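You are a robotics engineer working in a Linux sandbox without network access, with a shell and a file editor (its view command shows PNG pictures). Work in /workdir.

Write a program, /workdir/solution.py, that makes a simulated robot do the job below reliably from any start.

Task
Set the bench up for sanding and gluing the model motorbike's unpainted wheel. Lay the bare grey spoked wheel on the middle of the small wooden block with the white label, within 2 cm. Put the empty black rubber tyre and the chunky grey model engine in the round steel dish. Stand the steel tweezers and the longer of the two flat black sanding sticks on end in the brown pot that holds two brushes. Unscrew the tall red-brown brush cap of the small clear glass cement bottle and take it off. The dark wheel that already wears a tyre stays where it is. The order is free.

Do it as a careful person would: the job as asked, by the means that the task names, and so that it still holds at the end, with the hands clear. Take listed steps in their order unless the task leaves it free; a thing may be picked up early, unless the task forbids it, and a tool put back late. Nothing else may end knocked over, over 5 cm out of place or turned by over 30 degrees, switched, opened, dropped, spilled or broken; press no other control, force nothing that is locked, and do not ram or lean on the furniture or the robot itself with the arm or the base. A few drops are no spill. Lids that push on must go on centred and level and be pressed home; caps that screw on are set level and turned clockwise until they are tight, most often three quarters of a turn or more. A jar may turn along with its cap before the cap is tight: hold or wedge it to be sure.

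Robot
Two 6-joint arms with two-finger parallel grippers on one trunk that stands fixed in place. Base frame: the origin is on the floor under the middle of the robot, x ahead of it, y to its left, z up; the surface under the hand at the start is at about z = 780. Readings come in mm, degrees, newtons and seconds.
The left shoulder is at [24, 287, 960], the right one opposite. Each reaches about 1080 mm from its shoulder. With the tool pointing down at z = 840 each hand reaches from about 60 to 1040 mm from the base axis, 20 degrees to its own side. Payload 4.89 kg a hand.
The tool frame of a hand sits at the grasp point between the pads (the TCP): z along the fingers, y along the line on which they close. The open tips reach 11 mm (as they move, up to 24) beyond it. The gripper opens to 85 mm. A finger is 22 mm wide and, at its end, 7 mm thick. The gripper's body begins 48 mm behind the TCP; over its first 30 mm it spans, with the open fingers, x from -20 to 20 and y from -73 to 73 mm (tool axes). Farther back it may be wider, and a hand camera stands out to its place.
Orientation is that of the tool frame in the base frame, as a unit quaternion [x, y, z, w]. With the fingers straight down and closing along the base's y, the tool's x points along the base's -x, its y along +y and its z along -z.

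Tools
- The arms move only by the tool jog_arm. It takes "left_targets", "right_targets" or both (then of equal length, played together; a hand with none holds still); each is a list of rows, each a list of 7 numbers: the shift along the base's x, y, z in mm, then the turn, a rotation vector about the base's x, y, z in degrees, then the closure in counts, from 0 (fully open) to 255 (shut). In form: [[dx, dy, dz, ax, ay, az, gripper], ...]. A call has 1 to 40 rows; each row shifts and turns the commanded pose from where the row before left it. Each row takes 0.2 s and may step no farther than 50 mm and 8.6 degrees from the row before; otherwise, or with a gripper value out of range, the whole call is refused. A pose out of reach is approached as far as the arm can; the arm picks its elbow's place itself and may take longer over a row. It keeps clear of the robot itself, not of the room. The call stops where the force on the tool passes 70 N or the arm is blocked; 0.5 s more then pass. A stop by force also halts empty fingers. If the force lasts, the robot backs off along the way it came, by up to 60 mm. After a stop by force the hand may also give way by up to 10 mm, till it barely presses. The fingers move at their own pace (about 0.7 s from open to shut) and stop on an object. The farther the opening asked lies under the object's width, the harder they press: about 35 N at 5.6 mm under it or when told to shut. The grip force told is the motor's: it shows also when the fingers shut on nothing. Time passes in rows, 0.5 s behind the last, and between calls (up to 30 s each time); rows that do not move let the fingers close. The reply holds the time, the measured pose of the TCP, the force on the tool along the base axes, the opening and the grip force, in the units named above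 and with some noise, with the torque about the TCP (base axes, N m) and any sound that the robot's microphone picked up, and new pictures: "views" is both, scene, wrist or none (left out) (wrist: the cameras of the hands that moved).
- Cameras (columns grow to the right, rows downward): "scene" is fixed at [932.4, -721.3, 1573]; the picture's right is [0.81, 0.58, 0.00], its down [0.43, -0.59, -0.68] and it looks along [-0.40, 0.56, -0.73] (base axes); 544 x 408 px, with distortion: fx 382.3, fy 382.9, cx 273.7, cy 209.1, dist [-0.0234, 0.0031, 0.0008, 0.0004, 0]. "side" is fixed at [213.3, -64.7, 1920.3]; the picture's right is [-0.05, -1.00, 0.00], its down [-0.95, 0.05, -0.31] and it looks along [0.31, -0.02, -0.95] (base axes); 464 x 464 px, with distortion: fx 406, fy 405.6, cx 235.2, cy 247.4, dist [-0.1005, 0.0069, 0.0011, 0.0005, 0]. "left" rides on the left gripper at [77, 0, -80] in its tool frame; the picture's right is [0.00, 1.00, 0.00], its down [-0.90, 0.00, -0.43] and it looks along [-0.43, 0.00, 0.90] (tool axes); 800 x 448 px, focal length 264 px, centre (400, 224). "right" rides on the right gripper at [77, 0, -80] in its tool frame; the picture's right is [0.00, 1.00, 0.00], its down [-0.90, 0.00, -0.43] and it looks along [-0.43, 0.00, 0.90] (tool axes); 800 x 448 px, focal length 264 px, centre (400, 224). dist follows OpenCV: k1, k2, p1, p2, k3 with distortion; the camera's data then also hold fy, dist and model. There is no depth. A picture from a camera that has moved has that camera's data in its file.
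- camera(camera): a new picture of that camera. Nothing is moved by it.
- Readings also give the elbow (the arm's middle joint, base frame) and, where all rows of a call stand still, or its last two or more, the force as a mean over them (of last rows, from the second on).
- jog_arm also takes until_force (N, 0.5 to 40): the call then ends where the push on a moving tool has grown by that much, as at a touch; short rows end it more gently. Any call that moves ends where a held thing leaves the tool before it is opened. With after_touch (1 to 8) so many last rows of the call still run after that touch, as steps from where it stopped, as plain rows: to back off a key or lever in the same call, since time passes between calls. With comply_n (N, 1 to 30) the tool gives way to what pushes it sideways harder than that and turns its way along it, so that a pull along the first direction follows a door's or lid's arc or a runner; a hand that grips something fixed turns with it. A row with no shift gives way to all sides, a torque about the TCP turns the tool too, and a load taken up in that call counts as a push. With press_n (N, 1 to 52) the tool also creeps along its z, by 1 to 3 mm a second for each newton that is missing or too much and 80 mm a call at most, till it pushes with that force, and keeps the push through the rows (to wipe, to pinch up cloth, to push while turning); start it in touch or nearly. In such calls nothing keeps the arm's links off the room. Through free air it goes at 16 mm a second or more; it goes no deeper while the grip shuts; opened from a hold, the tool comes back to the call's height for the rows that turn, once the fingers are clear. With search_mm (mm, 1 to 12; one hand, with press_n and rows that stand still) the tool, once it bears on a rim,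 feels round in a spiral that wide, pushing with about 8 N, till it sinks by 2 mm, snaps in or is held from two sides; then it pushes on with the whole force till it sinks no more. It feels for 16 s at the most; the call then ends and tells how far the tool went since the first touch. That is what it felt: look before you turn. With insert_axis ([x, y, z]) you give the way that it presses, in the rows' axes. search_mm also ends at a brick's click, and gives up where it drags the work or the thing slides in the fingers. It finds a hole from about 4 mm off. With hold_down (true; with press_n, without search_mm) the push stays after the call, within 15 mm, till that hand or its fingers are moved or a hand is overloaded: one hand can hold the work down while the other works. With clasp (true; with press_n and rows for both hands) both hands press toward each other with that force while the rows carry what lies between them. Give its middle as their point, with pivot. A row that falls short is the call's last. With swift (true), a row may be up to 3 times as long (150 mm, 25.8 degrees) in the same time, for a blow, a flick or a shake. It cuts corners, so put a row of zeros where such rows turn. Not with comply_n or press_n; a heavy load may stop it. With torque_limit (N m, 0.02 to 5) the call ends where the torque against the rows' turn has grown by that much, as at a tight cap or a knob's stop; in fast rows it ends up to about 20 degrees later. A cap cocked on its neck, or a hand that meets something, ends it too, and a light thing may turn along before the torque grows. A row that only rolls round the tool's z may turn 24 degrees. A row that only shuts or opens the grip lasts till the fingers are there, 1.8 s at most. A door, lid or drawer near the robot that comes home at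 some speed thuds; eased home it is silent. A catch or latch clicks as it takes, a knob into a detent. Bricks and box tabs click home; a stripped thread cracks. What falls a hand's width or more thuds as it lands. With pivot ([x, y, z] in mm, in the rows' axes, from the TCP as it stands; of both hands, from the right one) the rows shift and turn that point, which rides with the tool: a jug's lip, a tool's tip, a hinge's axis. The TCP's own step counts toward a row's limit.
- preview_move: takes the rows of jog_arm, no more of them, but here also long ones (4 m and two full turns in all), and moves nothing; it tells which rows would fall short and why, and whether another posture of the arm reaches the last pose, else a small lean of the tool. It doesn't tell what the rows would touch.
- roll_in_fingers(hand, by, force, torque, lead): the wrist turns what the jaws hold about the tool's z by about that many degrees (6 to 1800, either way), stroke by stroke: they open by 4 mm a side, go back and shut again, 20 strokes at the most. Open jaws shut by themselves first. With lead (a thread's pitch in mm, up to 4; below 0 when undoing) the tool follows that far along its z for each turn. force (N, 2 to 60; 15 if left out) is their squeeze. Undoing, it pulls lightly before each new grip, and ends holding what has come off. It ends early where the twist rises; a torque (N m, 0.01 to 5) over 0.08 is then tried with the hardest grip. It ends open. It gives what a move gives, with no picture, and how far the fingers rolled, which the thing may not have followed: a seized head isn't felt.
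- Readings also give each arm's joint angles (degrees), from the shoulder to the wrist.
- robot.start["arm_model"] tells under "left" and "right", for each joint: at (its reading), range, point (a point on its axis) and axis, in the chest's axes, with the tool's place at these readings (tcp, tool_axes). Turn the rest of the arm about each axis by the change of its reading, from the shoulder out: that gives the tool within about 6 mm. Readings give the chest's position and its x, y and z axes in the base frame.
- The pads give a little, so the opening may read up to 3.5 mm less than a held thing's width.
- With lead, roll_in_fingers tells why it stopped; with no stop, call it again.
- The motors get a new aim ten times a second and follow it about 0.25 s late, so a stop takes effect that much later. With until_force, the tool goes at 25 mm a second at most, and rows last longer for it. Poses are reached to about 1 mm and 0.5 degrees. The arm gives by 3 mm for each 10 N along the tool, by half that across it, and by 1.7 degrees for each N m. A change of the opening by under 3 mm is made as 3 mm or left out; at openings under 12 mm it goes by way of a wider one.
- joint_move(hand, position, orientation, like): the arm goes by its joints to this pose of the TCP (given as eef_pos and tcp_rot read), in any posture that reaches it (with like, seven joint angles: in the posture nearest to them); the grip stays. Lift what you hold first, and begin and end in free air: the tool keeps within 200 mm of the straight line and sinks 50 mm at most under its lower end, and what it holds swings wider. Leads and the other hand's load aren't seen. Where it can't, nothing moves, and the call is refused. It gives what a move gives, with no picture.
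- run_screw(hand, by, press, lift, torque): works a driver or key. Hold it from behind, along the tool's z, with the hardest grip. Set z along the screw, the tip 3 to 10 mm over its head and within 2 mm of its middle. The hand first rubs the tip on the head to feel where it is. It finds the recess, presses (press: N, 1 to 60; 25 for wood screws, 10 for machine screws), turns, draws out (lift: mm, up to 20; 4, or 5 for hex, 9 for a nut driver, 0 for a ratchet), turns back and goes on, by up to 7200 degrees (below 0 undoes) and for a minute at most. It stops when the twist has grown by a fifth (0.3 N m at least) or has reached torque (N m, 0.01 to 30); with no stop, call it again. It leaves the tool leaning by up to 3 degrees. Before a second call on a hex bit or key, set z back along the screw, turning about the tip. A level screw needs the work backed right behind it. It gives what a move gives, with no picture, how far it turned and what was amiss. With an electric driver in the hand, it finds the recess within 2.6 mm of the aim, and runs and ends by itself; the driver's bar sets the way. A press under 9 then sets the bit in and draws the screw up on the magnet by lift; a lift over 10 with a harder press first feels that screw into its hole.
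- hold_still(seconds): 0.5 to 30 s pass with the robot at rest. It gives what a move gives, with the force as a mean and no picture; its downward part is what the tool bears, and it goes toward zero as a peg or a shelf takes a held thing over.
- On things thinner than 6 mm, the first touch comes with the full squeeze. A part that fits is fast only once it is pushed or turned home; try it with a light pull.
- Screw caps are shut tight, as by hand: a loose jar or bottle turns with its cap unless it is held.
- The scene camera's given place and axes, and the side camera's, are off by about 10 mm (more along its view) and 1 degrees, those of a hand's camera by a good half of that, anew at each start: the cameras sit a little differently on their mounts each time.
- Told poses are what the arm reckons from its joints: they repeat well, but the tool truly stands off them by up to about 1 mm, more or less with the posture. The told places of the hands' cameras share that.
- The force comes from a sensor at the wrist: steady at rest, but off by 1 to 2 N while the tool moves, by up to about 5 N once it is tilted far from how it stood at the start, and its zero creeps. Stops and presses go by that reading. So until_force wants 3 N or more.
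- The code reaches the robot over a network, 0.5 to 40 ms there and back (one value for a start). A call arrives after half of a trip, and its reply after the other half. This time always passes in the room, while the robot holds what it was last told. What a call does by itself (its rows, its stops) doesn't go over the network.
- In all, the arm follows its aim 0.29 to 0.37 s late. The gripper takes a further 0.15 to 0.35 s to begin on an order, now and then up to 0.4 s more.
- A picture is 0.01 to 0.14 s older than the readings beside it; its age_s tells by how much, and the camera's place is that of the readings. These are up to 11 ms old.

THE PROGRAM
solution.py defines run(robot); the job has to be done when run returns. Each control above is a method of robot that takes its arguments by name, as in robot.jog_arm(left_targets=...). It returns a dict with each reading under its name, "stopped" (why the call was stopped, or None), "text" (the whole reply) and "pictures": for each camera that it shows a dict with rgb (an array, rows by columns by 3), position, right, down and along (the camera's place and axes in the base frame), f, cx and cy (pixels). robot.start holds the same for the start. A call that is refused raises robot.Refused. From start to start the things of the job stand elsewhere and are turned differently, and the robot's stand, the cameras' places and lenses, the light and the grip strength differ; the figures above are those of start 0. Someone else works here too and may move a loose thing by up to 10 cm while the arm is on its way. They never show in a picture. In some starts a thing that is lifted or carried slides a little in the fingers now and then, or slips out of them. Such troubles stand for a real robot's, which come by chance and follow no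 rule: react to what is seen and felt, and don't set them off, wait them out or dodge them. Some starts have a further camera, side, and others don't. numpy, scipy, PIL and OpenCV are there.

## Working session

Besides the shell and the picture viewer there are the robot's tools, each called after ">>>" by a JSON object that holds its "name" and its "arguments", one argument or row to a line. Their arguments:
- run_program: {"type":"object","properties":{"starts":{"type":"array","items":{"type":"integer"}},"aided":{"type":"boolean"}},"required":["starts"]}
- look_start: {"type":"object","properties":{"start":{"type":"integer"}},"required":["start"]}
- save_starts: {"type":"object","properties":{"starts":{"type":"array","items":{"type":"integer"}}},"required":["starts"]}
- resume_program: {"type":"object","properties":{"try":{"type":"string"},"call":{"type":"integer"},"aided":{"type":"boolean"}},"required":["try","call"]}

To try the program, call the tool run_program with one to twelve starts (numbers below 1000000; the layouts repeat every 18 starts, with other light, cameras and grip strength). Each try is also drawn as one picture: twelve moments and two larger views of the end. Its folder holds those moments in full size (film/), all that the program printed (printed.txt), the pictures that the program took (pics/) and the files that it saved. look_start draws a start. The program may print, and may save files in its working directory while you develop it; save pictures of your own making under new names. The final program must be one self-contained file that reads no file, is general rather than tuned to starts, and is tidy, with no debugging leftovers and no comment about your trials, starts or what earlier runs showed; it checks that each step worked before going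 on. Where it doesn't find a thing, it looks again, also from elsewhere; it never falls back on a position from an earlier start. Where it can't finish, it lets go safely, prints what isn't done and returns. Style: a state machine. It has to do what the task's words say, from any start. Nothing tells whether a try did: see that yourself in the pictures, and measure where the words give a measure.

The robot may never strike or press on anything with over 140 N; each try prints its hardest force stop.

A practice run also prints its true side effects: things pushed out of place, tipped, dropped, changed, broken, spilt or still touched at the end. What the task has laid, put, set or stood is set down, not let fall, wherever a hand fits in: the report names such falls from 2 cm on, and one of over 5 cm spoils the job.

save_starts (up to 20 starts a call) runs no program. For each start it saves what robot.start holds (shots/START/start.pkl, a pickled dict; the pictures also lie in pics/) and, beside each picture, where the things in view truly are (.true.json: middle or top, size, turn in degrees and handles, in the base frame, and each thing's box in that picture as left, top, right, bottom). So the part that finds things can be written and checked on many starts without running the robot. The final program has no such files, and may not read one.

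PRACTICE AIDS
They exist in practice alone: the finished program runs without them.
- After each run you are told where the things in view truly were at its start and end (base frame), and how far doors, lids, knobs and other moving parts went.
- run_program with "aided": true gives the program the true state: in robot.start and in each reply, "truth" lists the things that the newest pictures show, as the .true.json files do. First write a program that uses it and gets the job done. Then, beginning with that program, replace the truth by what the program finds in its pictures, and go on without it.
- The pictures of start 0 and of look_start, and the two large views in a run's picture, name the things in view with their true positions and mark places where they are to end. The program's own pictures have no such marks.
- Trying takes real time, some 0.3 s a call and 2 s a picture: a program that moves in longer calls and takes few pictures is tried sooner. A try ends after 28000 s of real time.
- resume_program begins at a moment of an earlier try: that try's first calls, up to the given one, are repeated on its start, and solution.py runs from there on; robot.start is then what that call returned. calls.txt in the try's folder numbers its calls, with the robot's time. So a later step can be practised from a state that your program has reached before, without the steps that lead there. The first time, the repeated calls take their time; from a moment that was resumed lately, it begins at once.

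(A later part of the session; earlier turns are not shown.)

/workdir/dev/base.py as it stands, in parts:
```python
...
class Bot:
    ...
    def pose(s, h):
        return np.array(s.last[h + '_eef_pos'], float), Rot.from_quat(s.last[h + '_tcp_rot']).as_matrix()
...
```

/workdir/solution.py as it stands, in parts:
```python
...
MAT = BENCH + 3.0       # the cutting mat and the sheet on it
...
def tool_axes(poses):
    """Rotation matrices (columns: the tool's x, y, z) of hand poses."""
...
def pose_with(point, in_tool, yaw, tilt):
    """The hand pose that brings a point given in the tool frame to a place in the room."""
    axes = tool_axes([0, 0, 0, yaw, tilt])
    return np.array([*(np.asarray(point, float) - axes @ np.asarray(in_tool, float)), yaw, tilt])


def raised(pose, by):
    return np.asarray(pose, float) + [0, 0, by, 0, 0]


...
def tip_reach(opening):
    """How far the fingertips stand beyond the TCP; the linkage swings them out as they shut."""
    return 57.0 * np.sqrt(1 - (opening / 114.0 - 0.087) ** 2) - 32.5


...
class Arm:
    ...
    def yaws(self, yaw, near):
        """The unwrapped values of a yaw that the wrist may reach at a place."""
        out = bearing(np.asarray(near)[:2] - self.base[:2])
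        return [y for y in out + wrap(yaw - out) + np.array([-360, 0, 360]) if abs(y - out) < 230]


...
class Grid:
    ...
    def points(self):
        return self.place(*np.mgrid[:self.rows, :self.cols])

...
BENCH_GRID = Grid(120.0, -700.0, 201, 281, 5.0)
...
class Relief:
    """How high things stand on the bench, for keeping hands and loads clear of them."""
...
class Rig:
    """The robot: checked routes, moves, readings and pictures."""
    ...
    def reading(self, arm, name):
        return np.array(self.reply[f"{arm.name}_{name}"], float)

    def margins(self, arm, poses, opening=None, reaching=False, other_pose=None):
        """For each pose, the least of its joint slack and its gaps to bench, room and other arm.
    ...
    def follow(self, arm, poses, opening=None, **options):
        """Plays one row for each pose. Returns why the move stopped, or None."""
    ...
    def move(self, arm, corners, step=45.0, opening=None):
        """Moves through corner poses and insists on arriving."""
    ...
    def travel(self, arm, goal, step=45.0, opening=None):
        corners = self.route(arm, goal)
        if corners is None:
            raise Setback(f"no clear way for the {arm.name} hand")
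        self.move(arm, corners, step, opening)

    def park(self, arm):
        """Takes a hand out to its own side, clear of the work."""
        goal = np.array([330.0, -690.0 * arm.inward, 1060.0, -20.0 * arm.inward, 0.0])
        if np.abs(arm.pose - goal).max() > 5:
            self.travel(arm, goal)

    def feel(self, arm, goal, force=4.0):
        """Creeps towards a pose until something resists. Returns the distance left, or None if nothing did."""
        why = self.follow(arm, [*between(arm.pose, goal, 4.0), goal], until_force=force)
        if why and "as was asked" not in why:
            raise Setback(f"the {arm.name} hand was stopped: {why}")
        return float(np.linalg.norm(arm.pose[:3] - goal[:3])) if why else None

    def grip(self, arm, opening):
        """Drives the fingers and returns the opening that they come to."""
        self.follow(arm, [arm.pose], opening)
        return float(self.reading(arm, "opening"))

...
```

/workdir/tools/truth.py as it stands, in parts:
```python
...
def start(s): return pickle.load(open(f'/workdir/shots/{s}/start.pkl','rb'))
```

```bash
cd /workdir && cat dev/e3.py dev/e4.py; cat runs/007_start3/printed.txt | cut -c1-400
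```

```text
def pad_point(width, tilt, depth):
    x, z = np.meshgrid(np.linspace(-11, 11, 45), tip_reach(width) - np.linspace(0, 37, 75))
    height = -x * np.sin(np.radians(tilt)) - z * np.cos(np.radians(tilt))
    height -= height.min()
    low = height <= depth
    return np.array([x[low].mean(), 0.0, z[low].mean()]), height[low].mean()

def run(robot):
    rig = Rig(robot); L, R = rig.left, rig.right
    T = {t['name']: t for t in robot.start['truth']}
    def tell(tag, arm, *names, cam='side'):
        r = robot.camera(camera=cam); t = {t['name']: t for t in r['truth']}
        print(tag, arm.pose.round(1), 'open', rig.reading(arm, 'opening'), 'F', rig.reading(arm, 'wrist_force'), [(n, [t[n].get(k) for k in ('centre', 'yaw', 'tilt', 'foot_top_z')]) for n in names if n in t])
        return t
    H = np.full((BENCH_GRID.rows, BENCH_GRID.cols), MAT)
    P = BENCH_GRID.points(); bot = np.array(T['glass cement bottle']['centre'][:2])
    for xy, r, z in ((T['brush pot']['centre'][:2], 45, 910), (T['dish']['top'][:2], 55, 822), (bot + [-254, -197], 35, 830), (bot + [-199, -81], 50, 820), (bot, 21, 840)):
        H[np.linalg.norm(P - xy, axis=-1) < r] = z
    rig.relief = Relief(H); rig.lamp = np.array([*(bot + [-89, 606]), 1173])
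    rig.park(R)
    def top(arm, name, xy, yaw, width, depth, base, dest, dz, dyaw):
        pt, h = pad_point(width, 0, depth)
        g = pose_with([*xy, base + 2 + h], pt, yaw, 0)
        rig.travel(arm, raised(g, 50), opening=width + 16); print('feel', rig.feel(arm, g, 6))
        print(name, 'width', rig.grip(arm, width - 10), rig.reading(arm, 'grip_force'))
        rig.move(arm, [raised(g, 60)], 20); tell('lifted', arm, name, cam=arm.name)
        p = np.array([*dest, g[2] - base + dz, dyaw, 0]); rig.travel(arm, raised(p, 70), 30); tell('over', arm, name, cam=arm.name)
        rig.move(arm, [raised(p, 30)]); print('feel', rig.feel(arm, raised(p, -15), 4), 'surface', arm.pose[2] - g[2] + base)
        rig.grip(arm, rig.reading(arm, 'opening') + 8); rig.move(arm, [raised(p, 30), raised(p, 90)], 20); tell('put', arm, name, 'steel parts dish', cam=arm.name)
    c = lambda n: np.array(T[n]['centre'][:2]); dish = np.array(T['dish']['top'][:2])
    0 and top(L, 'grey spoked wheel', c('grey spoked wheel'), 0, 56, 12, MAT, c('wooden display base'), 797.5, 0)
    top(L, 'black rubber tyre', c('black rubber tyre'), 0, 62, 11, MAT, dish + [12, 0], 790, 0)
    rig.park(L); top(R, 'grey model engine', c('grey model engine'), wrap(T['grey model engine']['yaw'], 180), 38, 22, MAT, dish - [13, 0], 795, -90)
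    rig.park(R); rig.travel(L, np.array([*(dish + [40, 0]), 900, 0, 0])); tell('dish', L, 'grey model engine', 'black rubber tyre', cam='left')
    rig.park(L)
    pot = c('brush pot'); br = np.mean([c('green paint brush'), c('white paint brush')], 0) - pot; lean = bearing(br)
    for name, length, width, depth, inset, side in (('steel tweezers', 105, 4, 6, 15, 1), ('broad sanding stick', 135, 22, 3.5, 20, -1)):
        arm = R; axis = T[name]['yaw'] + (180 if 'stick' in name else 0); base = T[name]['foot_top_z'][0] + (1 if 'tw' in name else 0)
        end = c(name) - heading(axis)[:2] * (length / 2 - inset)
        best = None
        for sigma, alpha, far in itertools.product((-1, 1), (30, 20, 40), (0, 1)):
            for yaw in arm.yaws(axis + (180 if sigma < 0 else 0), end):
                pt, h = pad_point(width, sigma * alpha, depth)
                g = pose_with([*end, base + 0.7 + h], pt, yaw, sigma * alpha)
                foot = tool_axes(g).T @ (np.array([*(end + heading(axis)[:2] * (length - inset)), base + 2]) - g[:3])
                out = lean + 90 * side
                hand_side = out + 180 * far
                for y1 in arm.yaws(hand_side + (180 if sigma < 0 else 0), pot):
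                    lam = 10 * np.sign(-np.cos(np.radians(y1 - out)))
                    p = pose_with([*(pot + heading(out)[:2] * 18), 791], foot, y1, lam - sigma * (90 - alpha))
                    m = min(rig.margins(arm, [g], width + 10, True)[0] + 10, rig.margins(arm, [raised(p, 90), raised(p, 30)], width, True).min(), 20) - abs(alpha - 30) / 5 - 3 * far - 3 * (sigma > 0)
                    if best is None or m > best[0]: best = (m, g, p, foot, pt)
        m, g, p, foot, pt = best; print(name, 'plan', m, g.round(), p.round())
        rig.travel(arm, raised(g, 50), opening=width + 12); tell('hover', arm, name, cam=arm.name)
        rig.move(arm, [raised(g, 12)]); print('feel', rig.feel(arm, raised(g, -5), 4), arm.pose[2] - g[2])
        rig.move(arm, [raised(arm.pose, 0.7 + tip_reach(width) - tip_reach(width + 12))], 2)
        print(name, 'width', rig.grip(arm, 0), rig.reading(arm, 'grip_force'), rig.reading(arm, 'wrist_force'))
        rig.move(arm, [raised(g, 60)], 20); tell('lifted', arm, name, cam=arm.name)
        arm.load = np.array([[*(pt + (foot - pt) * k), 8] for k in np.linspace(0.2, 1, 5)])
        rig.travel(arm, raised(p, 135), 30); tell('over', arm, name, cam=arm.name)
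        rig.move(arm, [raised(p, 90)]); print('feel', rig.feel(arm, raised(p, -15), 3), 'floor', arm.pose[2] - p[2] + 791); tell('in', arm, name, cam=arm.name)
        rig.grip(arm, width + 10); arm.load = np.zeros((0, 4))
        back = arm.pose + np.r_[-tool_axes(arm.pose)[:, 2] * 50, 0, 0]
        rig.move(arm, [back, raised(back, 80)], 15); tell('put', arm, name, 'green paint brush', 'white paint brush', cam=arm.name)
    rig.travel(R, np.array([*(pot + [40, 0]), 990, 0, 0]), opening=85); tell('pot', R, 'steel tweezers', 'broad sanding stick', cam='right')
    rig.park(R)

def pad_point(width, tilt, depth):
    x, z = np.meshgrid(np.linspace(-11, 11, 45), tip_reach(width) - np.linspace(0, 37, 75))
    height = -x * np.sin(np.radians(tilt)) - z * np.cos(np.radians(tilt))
    height -= height.min()
    low = height <= depth
    return np.array([x[low].mean(), 0.0, z[low].mean()]), height[low].mean()

def run(robot):
    rig = Rig(robot); L, R = rig.left, rig.right
    T = {t['name']: t for t in robot.start['truth']}
    def tell(tag, arm, *names, cam='side'):
        r = robot.camera(camera=cam); t = {t['name']: t for t in r['truth']}
        print(tag, arm.pose.round(1), 'open', rig.reading(arm, 'opening'), 'F', rig.reading(arm, 'wrist_force'), [(n, [t[n].get(k) for k in ('centre', 'yaw', 'tilt', 'foot_top_z')]) for n in names if n in t])
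        return t
    H = np.full((BENCH_GRID.rows, BENCH_GRID.cols), MAT)
    P = BENCH_GRID.points(); bot = np.array(T['glass cement bottle']['centre'][:2])
    for xy, r, z in ((T['brush pot']['centre'][:2], 45, 910), (T['dish']['top'][:2], 55, 822), (bot + [-254, -197], 35, 830), (bot + [-199, -81], 50, 820)):
        H[np.linalg.norm(P - xy, axis=-1) < r] = z
    rig.relief = Relief(H); rig.lamp = np.array([*(bot + [-89, 606]), 1173])
    rig.park(R)
    c = lambda n: np.array(T[n]['centre'][:2]); dish = np.array(T['dish']['top'][:2])
    name = 'black rubber tyre'; arm = L
    g = pose_with([*(c(name) + [-25, 0]), MAT + 1], [0, 0, tip_reach(10)], -90, 0)
    rig.travel(arm, raised(g, 50), opening=26); print('feel', rig.feel(arm, g, 5))
    print(name, 'width', rig.grip(arm, 3), rig.reading(arm, 'grip_force'))
    rig.move(arm, [raised(g, 60)], 20); tell('lifted', arm, name, cam=arm.name)
    p = np.array([*(dish + [-25 + 14, 0]), g[2] - MAT + 794, -90, 0]); rig.travel(arm, raised(p, 70), 30); tell('over', arm, name, cam=arm.name)
    rig.move(arm, [raised(p, 30)]); print('feel', rig.feel(arm, raised(p, -5), 4), 'surface', arm.pose[2] - g[2] + MAT)
    rig.grip(arm, 24); rig.move(arm, [raised(p, 30), raised(p, 90)], 20); tell('put', arm, name, 'steel parts dish', cam=arm.name)
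    name = 'grey model engine'
    g = pose_with([*c(name), MAT + 10], [0, 0, tip_reach(30)], wrap(T[name]['yaw'], 180), 0)
    rig.travel(arm, raised(g, 50), opening=55); print('feel', rig.feel(arm, g, 5))
    print(name, 'width', rig.grip(arm, 20), rig.reading(arm, 'grip_force'))
    rig.move(arm, [raised(g, 60)], 20); tell('lifted', arm, name, cam=arm.name)
    p = np.array([*(dish + [-19, 0]), g[2] - MAT + 794, -90, 0]); rig.travel(arm, raised(p, 70), 30)
    rig.move(arm, [raised(p, 35)]); print('feel', rig.feel(arm, raised(p, -3), 4), 'surface', arm.pose[2] - g[2] + MAT)
    rig.grip(arm, 36); rig.move(arm, [raised(p, 30), raised(p, 90)], 20); tell('put', arm, name, 'black rubber tyre', 'steel parts dish', cam=arm.name)
    rig.park(L)
    best = None
    for a in range(-130, -9, 10):
        for y in L.yaws(a + 180, bot):
            hold = pose_with([*bot, MAT + 17.5], [0, 0, tip_reach(42) - 10], y, -60)
            L.opening = 42; mh = rig.margins(L, [hold], 60, True)[0]
            if mh < 3: continue
            ys = np.arange(-60, 171, 10.)
            tp = np.array([pose_with([*bot, MAT + 46], [0, 0, tip_reach(27) - 4], b, 35) for b in ys])
            m = rig.margins(R, tp, 36, True, hold)
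            print(a, y, round(mh), m.round().astype(int).tolist())
            for i in range(len(ys) - 7):
                sc = min(m[i:i + 8].min(), mh + 5)
                if best is None or sc > best[0]: best = (sc, hold, tp[i:i + 8])
    L.opening = 85
    sc, hold, tp = best; print(sc, hold, tp[0], tp[-1])
    back = lambda p, d: p + np.r_[-tool_axes(p)[:, 2] * d, 0, 0]
    rig.travel(L, back(hold, 70), opening=64); tell('pre', L, 'glass cement bottle', cam='left')
    print('feel', rig.feel(L, hold, 6)); print(rig.grip(L, 30), rig.reading(L, 'grip_force'))
    rig.travel(R, raised(tp[0], 45), opening=42); print('feel', rig.feel(R, tp[0], 6))
    t = tell('both', R, 'glass cement bottle', cam='right'); print(t.keys()); tell('', R, cam='scene')
    for k in range(14):
        w = rig.grip(R, 15)
        out = [w, rig.reading(R, 'wrist_force'), rig.reading(R, 'torque')]
        why = rig.follow(R, [*between(tp[0], tp[0])][:0] + [pose_with([*bot, MAT + 46 + (b - tp[0][3]) / 360 * 2.5], [0, 0, tip_reach(27) - 4], b, 35) for b in np.linspace(tp[0][3], tp[-1][3], 11)[1:]])
        out += [why, rig.reading(R, 'wrist_force'), rig.reading(R, 'torque'), rig.reading(L, 'torque')]
        top = R.pose.copy(); left = rig.feel(R, raised(top, 8), 5)
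        print(k, *out, 'left', left)
        if left is None: break
        rig.move(R, [top]); rig.grip(R, 36)
        rig.follow(R, [pose_with([*bot, MAT + 46], [0, 0, tip_reach(27) - 4], b, 35) for b in np.linspace(tp[-1][3], tp[0][3], 11)[1:]])
    t = tell('free', R, 'glass cement bottle', cam='right'); print(t.keys())
    print('feel', rig.feel(R, raised(R.pose, 55), 5)); t = tell('up', R, 'glass cement bottle', cam='right'); tell('', L, cam='left'); print({k: v for k, v in t.items() if 'cap' in k or 'bottle' in k})
    rig.move(R, [raised(R.pose, 30) + [-80, -60, 0, 0, 0]], 20)
    rig.grip(L, 60); rig.move(L, [back(hold, 60), raised(back(hold, 60), 80)], 20); rig.park(L)
    spot = bot + [-130, 150]
    cands = [pose_with([*spot, MAT + 13.5], [0, 0, tip_reach(27) - 4], y, -55) for y in range(-170, 171, 10)]
    m = rig.margins(R, cands, 27, True); print(m.round()); p = cands[int(np.argmax(np.minimum(m, 10) - [abs(q[3] - R.pose[3]) / 100 for q in cands]))]
    rig.travel(R, raised(p, 40), 30); print('feel', rig.feel(R, raised(p, -5), 3.5), R.pose[2] - p[2]); tell('down', R, cam='right')
    rig.grip(R, 38); rig.move(R, [raised(p, 40), raised(p, 90)], 15); t = tell('laid', R, cam='right'); print({k: v for k, v in t.items() if 'cap' in k or 'bottle' in k})
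    rig.park(R); t = tell('end', R, cam='side'); print({k: v for k, v in t.items() if 'cap' in k or 'bottle' in k})
feel None
black rubber tyre width 7.1 29.4
lifted [762.  172.  868.5 -90.    0. ] open 6.8 F [-0.6  0.1 -0.2] [('black rubber tyre', [[785.0, 171.0, 852.0], None, None, None])]
over [309.  -42.  889.5 -90.    0. ] open 6.8 F [-0.2  0.4  0.1] [('black rubber tyre', [[333.0, -42.0, 872.0], None, None, None])]
feel 6.326941266913931 surface 795.300014745616
put [309.  -42.  909.5 -90.    0. ] open 24.0 F [-0.1 -0.1 -0.2] [('black rubber tyre', [[329.0, -43.0, 801.0], None, None, None]), ('steel parts dish', [[320.0, -42.0, 801.0], -100.0, 0, [780.0, 822.0]])]
feel None
grey model engine width 26.4 26.2
lifted [797.  103.  876.6  84.    0. ] open 26.4 F [-0.1 -0.3 -0.3] [('grey model engine', [[794.0, 104.0, 857.0], -88.0, 2, [843.0, 871.0]])]
feel 14.419484772881416 surface 805.3913703696124
put [301.  -42.  917.6 -90.    0. ] open 36.0 F [-0.3  0.7 -0.3] [('grey model engine', [[294.0, -43.0, 813.0], 91.0, 52, [789.0, 837.0]]), ('black rubber tyre', [[335.0, -45.0, 801.0], None, None, None]), ('steel parts dish', [[322.0, -42.0, 801.0], -101.0, 0, [780.0, 822.0]])]
-110 70.00000000000001 9 [-14, -10, -6, -3, 0, -3, -5, -6, -6, -4, -2, 2, 5, 9, 5, 2, -2, -4, -6, -6, -5, -10, -10, -10]
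-100 80.00000000000001 14 [-16, -14, -10, -6, -3, 0, -3, -5, -6, -6, -4, -2, 2, 5, 9, 5, 2, -2, -4, -6, -6, -10, -10, -10]
-90 90.00000000000001 14 [-22, -16, -14, -10, -6, -3, 0, -3, -5, -6, -6, -4, -2, 2, 5, 9, 5, 2, -2, -4, -6, -10, -10, -10]
-80 100.00000000000001 14 [-25, -22, -16, -14, -10, -6, -3, 0, -3, -5, -6, -6, -4, -2, 2, 5, 9, 5, 2, -2, -4, -10, -10, -10]
-70 110.00000000000001 14 [-37, -25, -22, -16, -14, -10, -6, -3, 0, -3, -5, -6, -6, -4, -2, 2, 5, 9, 5, 2, -2, -10, -10, -10]
-60 120.00000000000001 14 [-49, -37, -25, -22, -16, -14, -10, -6, -3, 0, -3, -5, -6, -6, -4, -2, 2, 5, 9, 5, -1, -10, -10, -10]
-50 130.0 10 [-37, -49, -37, -25, -22, -16, -14, -10, -6, -3, 0, -3, -5, -6, -6, -4, -2, 2, 5, 9, -1, -10, -10, -10]
-40 140.0 3 [-25, -37, -49, -37, -25, -22, -16, -14, -10, -6, -3, 0, -3, -5, -6, -6, -4, -2, 2, 5, -1, -10, -10, -10]
-10 -190.0 7 [-14, -16, -22, -32, -37, -49, -37, -25, -22, -16, -14, -10, -6, -3, 0, -3, -5, -6, -6, -4, -2, -10, -10, -10]
-4.151272304846412 [ 832.61252422 -128.07467127  806.59815496   70.          -60.        ] [ 819.13666234 -143.69460065  845.26546514   30.           35.        ] [ 830.97771405 -149.21617375  845.26546514  100.           35.        ]
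pre [853.3 -71.1 841.6  70.  -60. ] open 63.9 F [ 3.8 -1.   0.7] [('glass cement bottle', [[829.0, -138.0, 806.0], -94.0, 0, [783.0, 830.0]])]
feel None
41.7 44.9
feel None
both [ 819.1 -143.7  845.3   30.    35. ] open 42.3 F [-0.9 -0.4  3.8] [('glass cement bottle', [[829.0, -138.0, 806.0], -94.0, 0, [783.0, 830.0]])]
dict_keys(['grey spoked wheel', 'wooden display base', 'black rubber tyre', 'dish', 'grey model engine', 'steel tweezers', 'brush pot', 'broad sanding stick', 'glass cement bottle', 'brown brush cap', 'thick wire coil', 'blue sprue nippers', 'purple super glue bottle', 'nipper handle', 'curved black tubing', 'white plastic strip'])
 [ 819.1 -143.7  845.3   30.    35. ] open 42.3 F [-0.9 -0.4  3.8] []
0 27.5 [-2.7 -0.5  3.5] [0.17 0.   0.1 ] None [-0.6  0.2  3.8] [-0.07 -0.01 -0.03] [ 0.3   0.17 -0.63] left 6.782049484187941
1 27.5 [-0.8 -2.   0.6] [ 0.07 -0.06  0.02] None [ 1.  -2.7  1.4] [-0.15 -0.04 -0.01] [ 0.26  0.14 -0.64] left 4.932595785607341
2 27.5 [-3.1 -0.6  1.6] [ 0.1  -0.04  0.05] None [ 2.  -1.9  3.1] [ 0.02  0.03 -0.04] [ 0.23  0.05 -0.64] left 3.8052921925235483
3 27.2 [-3.8 -1.4  3. ] [0.15 0.   0.09] None [-0.4 -2.4  4.2] [ 0.08  0.02 -0.04] [ 0.24  0.11 -0.58] left None
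free [ 831.  -149.2  853.8  100.    35. ] open 27.2 F [ 2.2 -2.2 -2.6] [('glass cement bottle', [[830.0, -138.0, 813.0], -94.0, 1, [789.0, 837.0]])]
dict_keys(['grey spoked wheel', 'wooden display base', 'black rubber tyre', 'dish', 'grey model engine', 'steel tweezers', 'brush pot', 'broad sanding stick', 'glass cement bottle', 'brown brush cap', 'thick wire coil', 'blue sprue nippers', 'purple super glue bottle', 'nipper handle', 'white plastic strip', 'curved black tubing'])
feel 54.46486591123698
up [ 831.5 -150.3  854.3   99.7   34.3] open 27.2 F [ 1.7 -2.3 -0.3] [('glass cement bottle', [[829.0, -138.0, 815.0], -94.0, 1, [791.0, 839.0]])]
 [ 832.6 -128.1  806.6   70.   -60. ] open 41.7 F [ 1.8  0.4 -0.1] []
{'glass cement bottle': {'name': 'glass cement bottle', 'centre': [829.0, -138.0, 815.0], 'size': [42.0, 42.0, 47.0], 'yaw': -94.0, 'tilt': 1, 'foot_top_z': [791.0, 839.0]}, 'brown brush cap': {'name': 'brown brush cap', 'centre': [829.0, -138.0, 828.0], 'size': [28.0, 28.0, 49.0], 'yaw': -178.0, 'tilt': 1, 'foot_top_z': [803.0, 853.0]}, 'purple super glue bottle': {'name': 'purple super glue bott
Traceback (most recent call last):
  File "solution.py", line 545, in run
    rig.move(R, [raised(R.pose, 30) + [-80, -60, 0, 0, 0]], 20)
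    ~~~~~~~~^^^^^^^^^^^^^^^^^^^^^^^^^^^^^^^^^^^^^^^^^^^^^^^^^^^
  File "solution.py", line 439, in move
    raise Setback(f"the {arm.name} hand was stopped: {why}")
<run_path>.Setback: the right hand was stopped: stopped in row 7 (left hand): the held thing left the tool; the commanded pose is now the measured one
```

View /workdir/start0/pics/000_scene.png

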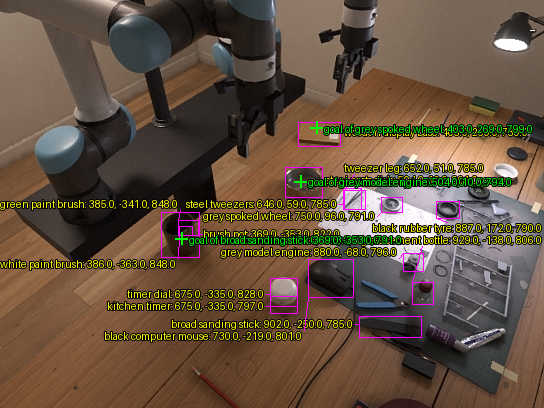

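```bash
cd /workdir && cat dev/collect.py tools/data.py tools/truth.py dev/t_acc.py dev/t_sweep.py; ls runs runs/007_start3/pics view; tail -c 1500 runs/007_start3/printed.txt | head -0; cat runs/007_start3/calls.txt | cut -c1-200 | tail -40
```

```text
import pickle
SURVEY = [(470, 350, 1020, 20, -20), (340, 170, 1020, -20, -15), (480, 60, 1020, -40, 0), (560, 180, 1000, 50, 0),
          (640, 120, 1000, -60, -20), (730, 110, 990, 35, -5), (770, 20, 980, -15, 10)]
def close_poses(rig, arm, xy, height=200):
    best = None
    for tilt in (0, -15, 15, -30):
        for dy in range(-150, 151, 30):
            yaw = bearing(np.array(xy) - arm.base[:2]) + dy
            c = (height) * np.tan(np.radians(tilt + 13))
            poses = np.array([pose_with([*xy, MAT + height] - heading(yaw) * (c + a) + heading(yaw + 90) * b, CAMERA_IN_TOOL, yaw, tilt) for a, b in ((50, 0), (0, 70), (-50, 0), (0, -70))])
            if rig.margins(arm, poses).min() > 8:
                cost = abs(dy) / 5 + abs(tilt)
                if best is None or cost < best[0]: best = (cost, poses)
def run(robot):
    rig = Rig(robot); log = {}
    T = {t['name']: t for t in robot.start['truth']}
    def snap(arm, key):
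        v = rig.look(arm); log.setdefault(key, []).append(v); return v
    rig.park(rig.right)
    for arm in (rig.left, rig.right):
        for x, y, z, yaw, tilt in SURVEY:
            s = -arm.inward
            rig.travel(arm, np.array([x, y * s, z, yaw * s, tilt], float)); snap(arm, 'survey')
        m = find_mount([v for v in log['survey'] if v.hand == arm.name]); print(arm.name, m)
        rig.mounts[arm.name] = m
        if arm is rig.left: rig.park(arm)
    H = np.full((BENCH_GRID.rows, BENCH_GRID.cols), BENCH + 60)
    H[np.linalg.norm(BENCH_GRID.points() - T['brush pot']['centre'][:2], axis=-1) < 75] = 912
    rig.relief = Relief(H)
    T['steel parts dish'] = dict(centre=T['dish']['top'])
    for arm, names in ((rig.right, ('broad sanding stick', 'glass cement bottle', 'brush pot', 'steel tweezers', 'grey model engine')), (rig.left, ('grey spoked wheel', 'black rubber tyre', 'wooden display base', 'steel parts dish'))):
        for n in names:
            for h in ((270,) if n == 'brush pot' else (200, 240, 280)):
                poses = close_poses(rig, arm, T[n]['centre'][:2], h)
                if poses is not None: break
            if poses is None: print('no view', n); continue
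            for p in poses:
                rig.travel(arm, p); snap(arm, n)
        rig.park(arm)
    for vs in log.values():
        for v in vs: v.rgb = v.rgb.astype(np.uint8); v.free = None
    pickle.dump(dict(views={k: [vars(v) for v in vs] for k, vs in log.items()}, mounts=rig.mounts), open('views.pkl', 'wb'))
import sys,pickle,glob,os,time; sys.path.insert(0,'/workdir/tools')
from truth import *
def source(*parts):
    return ''.join(open(f).read() for f in sorted(glob.glob('/workdir/src/*.py')) if not parts or os.path.basename(f)[:2] in parts)
exec(source())
def load(run):
    d=pickle.load(open(f'/workdir/runs/{run}/views.pkl','rb')); out={}
    for k,vs in d['views'].items():
        out[k]=[]
        for s in vs:
            v=View.__new__(View); v.__dict__.update(s); v.rgb=v.rgb.astype(np.float32); v.remount(d['mounts'][v.hand]); v.mask_robot(13); out[k].append(v)
    return out,d['mounts']
def show(name,im,gamma=0.75):
    im=np.clip(im,0,255).astype(np.float32)
    cv2.imwrite(f'/workdir/view/{name}.png',(255*(im[...,::-1]/255.)**gamma).astype(np.uint8) if im.ndim==3 else im.astype(np.uint8))
def loadc(run):
    f=f'/workdir/runs/{run}/cal.pkl'; V,M=load(run)
    if not os.path.exists(f):
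        for h in M:
            sv=[v for v in V['survey'] if v.hand==h]
            for v in sv: v.remount(np.zeros(6))
            M[h]=adjust(sv,np.zeros(6),(1,6))
        pickle.dump((M,[(v.eye,v.axes) for v in V['survey']]),open(f,'wb'))
    M,P=pickle.load(open(f,'rb'))
    for k,vs in V.items():
        for v in vs: v.remount(M[v.hand])
    for v,(e,a) in zip(V['survey'],P): v.eye,v.axes=e,a
    for k,vs in V.items():
        for v in vs: v.mask_robot(13)
    return V,M
import json,glob,pickle,numpy as np
def truth(s):
    T={}
    for f in sorted(glob.glob(f'/workdir/shots/{s}/pics/*.true.json')):
        for t in json.load(open(f))['things']:
            T.setdefault(t['name'],t)
    return T
def start(s): return pickle.load(open(f'/workdir/shots/{s}/start.pkl','rb'))
import sys; sys.path.insert(0,'tools')
from data import *
def fit_circle(views,c,r,z):
    G=[(cv2.Sobel(g,-1,1,0),cv2.Sobel(g,-1,0,1)) for g in [cv2.GaussianBlur(np.log(v.rgb+8),(0,0),0.8) for v in views]]
    a=np.arange(0,360,4.)
    def cost(x):
        s=0
        for v,(gx,gy) in zip(views,G):
            P=np.array([x[0],x[1],x[3]])+x[2]*heading(a); u=v.project(P); n=v.project(P+heading(a))-u; n/=np.linalg.norm(n,axis=1,keepdims=True)
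            sm=lambda im: cv2.remap(im,u[None,:,0].astype(np.float32),u[None,:,1].astype(np.float32),cv2.INTER_CUBIC)[0]
            s+=(np.sqrt(np.linalg.norm(sm(gx)*n[:,:1]+sm(gy)*n[:,1:],axis=1))*sm(v.free)).mean()
        return -s
    x0=np.array([c[0],c[1],r,z]); return minimize(cost,x0,method='Nelder-Mead',options=dict(initial_simplex=np.vstack([x0,x0+np.eye(4)*1.]))).x
for run in ('004_start3','004_start1','004_start13'):
    t0=time.time(); V,M=loadc(run); T=truth(int(run.split('start')[1])); T['steel parts dish']=dict(centre=T['dish']['top']); print(run,{k:m.round(2) for k,m in M.items()},round(time.time()-t0,1))
    for n,r,z in (('brush pot',40,865),('steel parts dish',54,821),('grey spoked wheel',28,791),('grey spoked wheel',20,797),('black rubber tyre',31,790),('black rubber tyre',20,793),('glass cement bottle',11,839)):
        if n in V:
            x=fit_circle(V[n],T[n]['centre'],r,z); print('  ',n,(x[:2]-T[n]['centre'][:2]).round(1),x[2:].round(1))
import sys; sys.path.insert(0,'tools')
from data import *
def prep(v,sigma):
    L=np.log(cv2.GaussianBlur(v.rgb,(0,0),0.7)+10)
    m=cv2.GaussianBlur(L*v.free[...,None],(0,0),sigma)/(cv2.GaussianBlur(v.free,(0,0),sigma)[...,None]+1e-3)
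    return L-m
def sweep(views,grid,levels,win=2.0,sigma=6):
    P=[prep(v,sigma) for v in views]; C=[];cols=[]
    for z in levels:
        s0=0;s1=0;s2=0;w2=0;col=0
        for v,p in zip(views,P):
            w=v.weight(grid,z); 
            if not w.any(): continue
            f=v.flatten(p,grid,z); s0=s0+w; w2=w2+w*w; s1=s1+f*w[...,None]; s2=s2+(f*f).sum(2)*w; col=col+v.flatten(v.rgb,grid,z)*w[...,None]
        e=1e-6
        # pairwise products vs energy
        sq=sum((v.flatten(p,grid,z)**2).sum(2)*v.weight(grid,z)**2 for v,p in zip(views,P))
        cross=(s1*s1).sum(2)-sq; energy=s0*s2-sq; pairs=s0*s0-w2
        b=lambda x:cv2.GaussianBlur(x,(0,0),win/grid.cell)
        C.append(b(cross/(pairs+e))/(b(energy/(pairs+e))+0.002)); cols.append(col/(s0[...,None]+e))
    return np.array(C),np.array(cols)
def cm(h,lo=778,hi=820): return cv2.applyColorMap(np.clip((h-lo)/(hi-lo)*255,0,255).astype(np.uint8),cv2.COLORMAP_TURBO)[...,::-1].astype(np.float32)
if __name__=='__main__':
  rows=[]
  for run in ('004_start3','004_start1'):
    V,M=loadc(run); T=truth(int(run.split('start')[1]))
    a=[];b=[]
    for n in ('broad sanding stick','steel tweezers','grey model engine','black rubber tyre'):
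        g=Grid.around(T[n]['centre'],90,0.5); lv=np.arange(779,845,1.5); t0=time.time()
        C,cols=sweep(V[n],g,lv); k=C.argmax(0); print(time.time()-t0)
        a.append(np.take_along_axis(cols,k[None,...,None],0)[0]); b.append(cm(lv[k])*np.clip(C.max(0)*2,0,1)[...,None])
    rows+=[np.hstack(a),np.hstack(b)]
  show('a',np.vstack(rows))
runs:
002_start0
003_start3
004_start1
004_start13
004_start3
005_start0
006_start0
007_start3

runs/007_start3/pics:
000_left.json
000_left.png
000_right.json
000_right.png
000_scene.json
000_scene.png
000_side.json
000_side.png
008_left.json
008_left.png
011_left.json
011_left.png
017_left.json
017_left.png
024_left.json
024_left.png
032_left.json
032_left.png
036_left.json
036_left.png
043_right.json
043_right.png
044_scene.json
044_scene.png
071_right.json
071_right.png
074_right.json
074_right.png
075_left.json
075_left.png

view:
a.png
all_scene0.png
all_scene1.png
all_side0.png
all_side1.png
all_w0.png
all_w1.png
all_w2.png
all_w3.png
all_w4.png
b.png
20 43.3 s jog_arm
21 45.6 s jog_arm
22 47.1 s jog_arm
23 48.9 s jog_arm
24 48.9 s camera
25 53.1 s jog_arm
26 59.0 s jog_arm
27 59.1 s camera
28 63.5 s jog_arm
29 65.0 s jog_arm
30 69.2 s jog_arm
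31 72.4 s jog_arm
32 72.4 s camera
33 72.5 s camera
34 73.9 s jog_arm
35 76.5 s jog_arm
36 77.8 s jog_arm
37 78.8 s jog_arm
38 79.8 s jog_arm
39 82.4 s jog_arm
40 83.9 s jog_arm
41 86.5 s jog_arm
42 87.7 s jog_arm
43 88.7 s jog_arm
44 89.7 s jog_arm
45 92.3 s jog_arm
46 93.6 s jog_arm
47 96.3 s jog_arm
48 97.5 s jog_arm
49 98.6 s jog_arm
50 99.8 s jog_arm
51 102.4 s jog_arm
52 103.8 s jog_arm
53 106.5 s jog_arm
54 107.7 s jog_arm
55 107.7 s camera
56 108.9 s jog_arm
57 108.9 s camera
58 108.9 s camera
59 110.7 s jog_arm
```

```bash
cd /workdir && cat > dev/e5.py <<'EOF'

def run(robot):
    rig = Rig(robot); L, R = rig.left, rig.right
    T = {t['name']: t for t in robot.start['truth']}
    def tell(tag, cam='right'):
        r = robot.camera(camera=cam); t = {t['name']: t for t in r['truth']}
        print(tag, [(n[-6:], [t[n].get(k) for k in ('centre', 'yaw', 'tilt', 'foot_top_z')]) for n in ('glass cement bottle', 'brown brush cap') if n in t])
    def still():
        rig.reply = robot.hold_still(seconds=0.5)
        return np.r_[rig.reading(L, 'wrist_force'), rig.reading(R, 'wrist_force')]
    H = np.full((BENCH_GRID.rows, BENCH_GRID.cols), MAT)
    P = BENCH_GRID.points(); bot = np.array(T['glass cement bottle']['centre'][:2])
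    for xy, r, z in ((T['brush pot']['centre'][:2], 45, 910), (T['dish']['top'][:2], 55, 822), (bot + [-254, -197], 35, 830), (bot + [-199, -81], 50, 820), (T['grey model engine']['centre'][:2], 30, 810)):
        H[np.linalg.norm(P - xy, axis=-1) < r] = z
    rig.relief = Relief(H); rig.lamp = np.array([*(bot + [-89, 606]), 1173])
    rig.park(R)
    best = None
    turnp = lambda b, up=0: pose_with([*bot, MAT + 46 + up], [0, 0, tip_reach(27) - 4], b, 35)
    back = lambda p, d: p + np.r_[-tool_axes(p)[:, 2] * d, 0, 0]
    for a in range(0, 360, 10):
        for y in L.yaws(a, bot):
            hold = pose_with([*bot, MAT + 17.5], [0, 0, tip_reach(42) - 10], y, -60)
            mh = rig.margins(L, [hold, back(hold, 70)], 60, True).min()
            if mh < 3: continue
            for y2 in R.yaws(a, bot):
                L.opening = 42
                m = rig.margins(R, [turnp(y2 + d, u) for d in (-30, 0, 30) for u in (0, 50)], 36, True, hold).min()
                L.opening = 85
                sc = min(m + 10, mh)
                if best is None or sc > best[0]: best = (sc, hold, y2)
    sc, hold, y2 = best; print(sc, hold, y2)
    rig.travel(L, back(hold, 70), opening=64)
    print('feel', rig.feel(L, hold, 6)); f0 = still(); print(f0); print(rig.grip(L, 0), rig.reading(L, 'grip_force'), still()); tell('held', 'left')
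    rig.travel(R, raised(turnp(y2 - 30), 45), opening=42); print('feel', rig.feel(R, turnp(y2 - 30), 6))
    for k in range(12):
        a = still(); w = rig.grip(R, 15); b = still()
        why = rig.follow(R, [turnp(y2 + d, (d + 30) / 360 * 2.5) for d in np.linspace(-30, 30, 10)[1:]])
        c = still(); tq = rig.reading(R, 'torque'); tell(f'{k} turned')
        top = R.pose.copy(); rig.move(R, [raised(top, 4)], 2); d = still(); tell(f'{k} pulled')
        print(k, w, why, 'grip', (b - a).round(1), 'turn', (c - a).round(1), 'pull', (d - c).round(1), tq)
        if k >= 8: break
        rig.move(R, [top], 2); rig.grip(R, 36)
        rig.follow(R, [turnp(y2 + d) for d in np.linspace(30, -30, 10)[1:]])
    for up in (8, 12, 16, 24, 32, 50):
        rig.move(R, [raised(top, up)], 4); d = still(); print(up, (d - c).round(1))
        if abs(d - c).max() > 12: return
    tell('up'); tell('', 'left')
    rig.move(R, [raised(R.pose, 30) + [-80, -60, 0, 0, 0]], 20)
    rig.grip(L, 60); rig.move(L, [back(hold, 60), raised(back(hold, 60), 80)], 20); tell('left', 'left'); rig.park(L)
    spot = bot + [-130, 150]
    cands = [pose_with([*spot, MAT + 13.5], [0, 0, tip_reach(27) - 4], y, -55) for y in range(-170, 171, 10)]
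    m = rig.margins(R, cands, 27, True); print(m.round()); p = cands[int(np.argmax(np.minimum(m, 10) - [abs(q[3] - R.pose[3]) / 100 for q in cands]))]
    rig.travel(R, raised(p, 40), 30); print('feel', rig.feel(R, raised(p, -5), 3.5), R.pose[2] - p[2]); tell('down')
    rig.grip(R, 38); tell('open'); rig.move(R, [raised(p, 40), raised(p, 90)], 15); tell('laid')
    robot.hold_still(seconds=10); tell('laid')
    rig.park(R)
EOF
cat src/*.py dev/e5.py > solution.py
```

```text
(no output)
```

>>> {"name": "run_program", "arguments": {
  "starts": [3],
  "aided": true
}}

```text
start 3: the program ran to its end; ended at 197 s after 143 calls; force stops 0; side effects: none; picture: runs/008_start3/film.png
truly, at the start (base frame, mm): grey spoked wheel middle [780.0, 26.0, 791.0], turned -75.0 degrees; wooden display base middle [461.0, 285.0, 789.0], turned -155.0 degrees; black rubber tyre middle [787.0, 172.0, 790.0]; dish top [320.0, -42.0, 794.0], turned -100.0 degrees; grey model engine middle [797.0, 103.0, 796.0], turned -96.0 degrees; steel tweezers middle [686.0, 26.0, 788.0], turned -128.0 degrees; brush pot middle [490.0, -149.0, 822.0], turned 87.0 degrees; broad sanding stick middle [802.0, -250.0, 785.0], turned -154.0 degrees; glass cement bottle middle [829.0, -138.0, 806.0], turned -94.0 degrees; lamp head middle [740.0, 468.0, 1173.0], turned to 0.0 degrees (shut -25.0, open 45.0); white paint brush middle [502.0, -133.0, 848.0], turned 177.0 degrees; green paint brush middle [480.0, -132.0, 848.0], turned 178.0 degrees; narrow sprue middle [698.0, 257.0, 787.0], turned -90.0 degrees; timer dial middle [575.0, -335.0, 828.0], turned to 0.0 degrees (shut 0.0, open 355.0); left mouse button middle [653.0, -200.0, 810.0], turned to -0.0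 degrees (shut 0.0, open 2.0); right mouse button middle [656.0, -235.0, 810.0], turned to -0.0 degrees (shut 0.0, open 2.0)
truly, at the end (base frame, mm): grey spoked wheel middle [780.0, 26.0, 791.0], turned -75.0 degrees; wooden display base middle [461.0, 285.0, 789.0], turned -155.0 degrees; black rubber tyre middle [787.0, 172.0, 790.0]; dish top [320.0, -42.0, 794.0], turned -100.0 degrees; grey model engine middle [797.0, 102.0, 796.0], turned -96.0 degrees; steel tweezers middle [684.0, 27.0, 788.0], turned -133.0 degrees; brush pot middle [490.0, -149.0, 822.0], turned 87.0 degrees; broad sanding stick middle [802.0, -250.0, 785.0], turned -154.0 degrees; glass cement bottle middle [829.0, -138.0, 806.0], turned -94.0 degrees; wooden stirrer middle [557.0, 605.0, 781.0], turned -88.0 degrees; yellow paint brush middle [592.0, 590.0, 782.0], turned -96.0 degrees; pencil middle [600.0, -575.0, 784.0], turned -2.0 degrees; blue paint brush middle [631.0, 615.0, 783.0], turned -85.0 degrees; magnifying glass middle [650.0, -700.0, 789.0], turned -20.0 degrees; red paint brush middle [666.0, 605.0, 782.0], turned -92.0 degrees
truly, parts that move: lamp head turns from -25 (shut) to 45 (open) degrees: 0 at the start, 0 to 0 on the way, 0 at the end; timer dial turns from 0 (shut) to 355 (open) degrees: 0 at the start, 0 to 0 on the way, 0 at the end; left mouse button turns from 0 (shut) to 2 (open) degrees: -0 at the start, -0 to -0 on the way, -0 at the end; right mouse button turns from 0 (shut) to 2 (open) degrees: -0 at the start, -0 to -0 on the way, -0 at the end; tweezer leg turns from 0 (shut) to 6 (open) degrees: -0 at the start, -0 to -0 on the way, -0 at the end; nipper handle turns from 0 (shut) to 18 (open) degrees: -0 at the start, -0 to -0 on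 the way, -0 at the end; scroll wheel turns from 0 (shut) to 360 (open) degrees: 0 at the start, 0 to 0 on the way, 0 at the end
20.0], -34.0, 0, [796.0, 845.0]])]
6 pulled [('bottle', [[829.0, -138.0, 807.0], -94.0, 0, [783.0, 830.0]]), ('sh cap', [[829.0, -138.0, 823.0], -34.0, 0, [798.0, 848.0]])]
6 27.2 None grip [-0.2 -0.1  0.1  0.9  0.5  0.2] turn [-0.7 -0.1 -0.3  2.5  0.1  2.8] pull [ 0.5  0.   0.7 -0.2  1.  -5.8] [ 0.03 -0.02  0.02]
7 turned [('bottle', [[829.0, -138.0, 807.0], -94.0, 0, [783.0, 830.0]]), ('sh cap', [[828.0, -138.0, 820.0], 25.0, 1, [795.0, 845.0]])]
7 pulled [('bottle', [[828.0, -138.0, 807.0], -94.0, 0, [783.0, 830.0]]), ('sh cap', [[828.0, -138.0, 823.0], 25.0, 1, [798.0, 848.0]])]
7 27.5 None grip [ 0.5  0.   0.2 -0.7  0.5  2. ] turn [-0.8  0.4  0.3  1.9  1.1  2. ] pull [-0.8  0.2  0.1  0.1 -0.5 -4.4] [ 0.01 -0.06  0.03]
8 turned [('bottle', [[829.0, -138.0, 806.0], -94.0, 0, [783.0, 830.0]]), ('sh cap', [[829.0, -138.0, 820.0], 84.0, 1, [795.0, 845.0]])]
8 pulled [('bottle', [[829.0, -138.0, 807.0], -94.0, 0, [783.0, 830.0]]), ('sh cap', [[829.0, -138.0, 822.0], 84.0, 1, [798.0, 847.0]])]
8 27.5 None grip [ 1.2  0.3 -0.1 -2.4  0.1  1.8] turn [ 0.1  0.1 -0.6  0.   1.3  4.7] pull [-0.6 -1.1  0.8 -0.1  0.7 -5.8] [ 0.1   0.01 -0.03]
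8 [-0.3 -1.   1.2 -0.5  0.6 -6.6]
12 [-0.5 -1.   1.1 -0.2  0.6 -6.4]
16 [-0.1 -1.2  1.  -0.9  1.3 -5.7]
24 [-0.4 -1.1  1.3 -0.6  1.1 -5.8]
32 [-0.4 -1.4  1.2 -0.3  0.4 -6.3]
50 [ 0.  -1.   1.  -0.8  0.7 -6.3]
up [('bottle', [[829.0, -138.0, 807.0], -94.0, 0, [783.0, 830.0]]), ('sh cap', [[829.0, -137.0, 869.0], 84.0, 1, [844.0, 893.0]])]
 [('bottle', [[829.0, -138.0, 807.0], -94.0, 0, [783.0, 830.0]]), ('sh cap', [[829.0, -137.0, 869.0], 84.0, 1, [844.0, 893.0]])]
left [('bottle', [[829.0, -138.0, 806.0], -94.0, 0, [783.0, 830.0]]), ('sh cap', [[749.0, -197.0, 898.0], 84.0, 1, [874.0, 923.0]])]
[-94. -90. -93. -91. -87. -80. -55.  19.  19.  19.  19.  19.  19.  19.
   6. -10. -10. -10. -10. -10. -10. -10. -10. -10. -10. -10. -10.  19.
  19.  19.  19.  19.  10. -59. -84.]
feel 5.886797311790602 0.8107986930002653
down [('bottle', [[829.0, -138.0, 806.0], -94.0, 0, [783.0, 830.0]]), ('sh cap', [[702.0, 8.0, 797.0], 30.0, 90, [777.0, 816.0]])]
open [('bottle', [[829.0, -138.0, 806.0], -94.0, 0, [783.0, 830.0]]), ('sh cap', [[705.0, 13.0, 800.0], 9.0, 104, [777.0, 824.0]])]
laid [('bottle', [[829.0, -138.0, 806.0], -94.0, 0, [783.0, 830.0]]), ('sh cap', [[705.0, 13.0, 800.0], 9.0, 104, [777.0, 824.0]])]
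laid [('bottle', [[829.0, -138.0, 806.0], -94.0, 0, [783.0, 830.0]]), ('sh cap', [[705.0, 13.0, 800.0], 9.0, 104, [777.0, 824.0]])]
```

```bash
cd /workdir && head -28 runs/008_start3/printed.txt | cut -c1-250; ls runs/008_start3/pics | tail -8
```

```text
8.382838323200396 [ 829.         -127.43768578  806.59815496   90.          -60.        ] 90.0
feel None
[ 4.1 -2.4  1.2 -0.3  0.1 -0.4]
41.1 44.1 [ 4.1 -2.5  1.2 -0.2  0.1 -0.8]
held [('bottle', [[829.0, -138.0, 807.0], -94.0, 1, [783.0, 830.0]]), ('sh cap', [[829.0, -138.0, 817.0], -94.0, 1, [793.0, 842.0]])]
feel None
0 turned [('bottle', [[829.0, -138.0, 807.0], -94.0, 0, [783.0, 830.0]]), ('sh cap', [[829.0, -138.0, 818.0], -34.0, 0, [793.0, 842.0]])]
0 pulled [('bottle', [[829.0, -138.0, 809.0], -94.0, 0, [785.0, 832.0]]), ('sh cap', [[829.0, -138.0, 820.0], -34.0, 0, [795.0, 844.0]])]
0 27.2 None grip [-1.8  0.9  0.2  2.  -2.   0.4] turn [-0.6  0.  -0.1  2.   0.2  3.8] pull [-1.  -0.8  3.   0.   0.2 -8.1] [ 0.11 -0.03 -0.03]
1 turned [('bottle', [[829.0, -138.0, 807.0], -94.0, 0, [783.0, 830.0]]), ('sh cap', [[829.0, -138.0, 818.0], 26.0, 0, [794.0, 843.0]])]
1 pulled [('bottle', [[829.0, -138.0, 808.0], -94.0, 0, [785.0, 832.0]]), ('sh cap', [[829.0, -138.0, 820.0], 26.0, 0, [795.0, 845.0]])]
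1 27.5 None grip [-0.4  0.2 -0.2  0.6 -0.6  0.6] turn [-1.3 -1.2 -0.6  1.   0.4  3.4] pull [-1.   0.4  3.6  1.3  0.2 -7.7] [0.09 0.06 0.  ]
2 turned [('bottle', [[829.0, -138.0, 807.0], -94.0, 0, [783.0, 830.0]]), ('sh cap', [[829.0, -138.0, 819.0], 86.0, 0, [794.0, 843.0]])]
2 pulled [('bottle', [[829.0, -138.0, 808.0], -94.0, 0, [785.0, 832.0]]), ('sh cap', [[829.0, -138.0, 820.0], 86.0, 0, [796.0, 845.0]])]
2 27.5 None grip [-1.3  0.2  0.   1.9 -1.2 -0.2] turn [-0.5 -0.8 -0.7  0.3 -0.2  3.7] pull [-0.5  0.8  3.4  1.9  0.6 -8.7] [-0.06 -0.02  0.01]
3 turned [('bottle', [[829.0, -138.0, 807.0], -94.0, 0, [783.0, 830.0]]), ('sh cap', [[829.0, -138.0, 819.0], 146.0, 0, [795.0, 844.0]])]
3 pulled [('bottle', [[829.0, -138.0, 808.0], -94.0, 0, [785.0, 832.0]]), ('sh cap', [[829.0, -138.0, 821.0], 146.0, 0, [796.0, 846.0]])]
3 27.2 None grip [-0.6  0.5  0.   1.  -0.7 -0.2] turn [-1.   0.2 -0.5  0.3 -0.4  3. ] pull [-0.7  0.5  3.2  1.8  1.2 -7.7] [ 0.02 -0.05 -0.01]
4 turned [('bottle', [[829.0, -138.0, 807.0], -94.0, 0, [783.0, 830.0]]), ('sh cap', [[829.0, -138.0, 820.0], -154.0, 0, [795.0, 844.0]])]
4 pulled [('bottle', [[829.0, -138.0, 808.0], -94.0, 0, [785.0, 832.0]]), ('sh cap', [[829.0, -138.0, 821.0], -154.0, 0, [797.0, 846.0]])]
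4 27.5 None grip [-1.8  0.8  0.   1.6 -0.8 -0.5] turn [-1.7  0.2  0.1  0.9  0.2  4. ] pull [ 1.1  0.7  2.8 -0.3  0.1 -8.8] [-0.1  -0.03 -0.01]
5 turned [('bottle', [[829.0, -138.0, 807.0], -94.0, 0, [783.0, 830.0]]), ('sh cap', [[829.0, -138.0, 820.0], -94.0, 0, [796.0, 845.0]])]
5 pulled [('bottle', [[829.0, -138.0, 807.0], -94.0, 0, [783.0, 830.0]]), ('sh cap', [[829.0, -138.0, 822.0], -94.0, 0, [798.0, 847.0]])]
5 27.5 None grip [ 0.1  0.4 -0.3  0.2 -0.5  0.9] turn [-0.8 -0.3 -0.5  1.   1.5  5.5] pull [ 0.6 -0.1  0.9 -0.5  0.6 -6.3] [-0.08  0.01  0.07]
6 turned [('bottle', [[829.0, -138.0, 807.0], -94.0, 0, [783.0, 830.0]]), ('sh cap', [[829.0, -138.0, 820.0], -34.0, 0, [796.0, 845.0]])]
6 pulled [('bottle', [[829.0, -138.0, 807.0], -94.0, 0, [783.0, 830.0]]), ('sh cap', [[829.0, -138.0, 823.0], -34.0, 0, [798.0, 848.0]])]
6 27.2 None grip [-0.2 -0.1  0.1  0.9  0.5  0.2] turn [-0.7 -0.1 -0.3  2.5  0.1  2.8] pull [ 0.5  0.   0.7 -0.2  1.  -5.8] [ 0.03 -0.02  0.02]
7 turned [('bottle', [[829.0, -138.0, 807.0], -94.0, 0, [783.0, 830.0]]), ('sh cap', [[828.0, -138.0, 820.0], 25.0, 1, [795.0, 845.0]])]
163_right.json
163_right.png
165_right.json
165_right.png
167_right.json
167_right.png
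170_right.json
170_right.png
```

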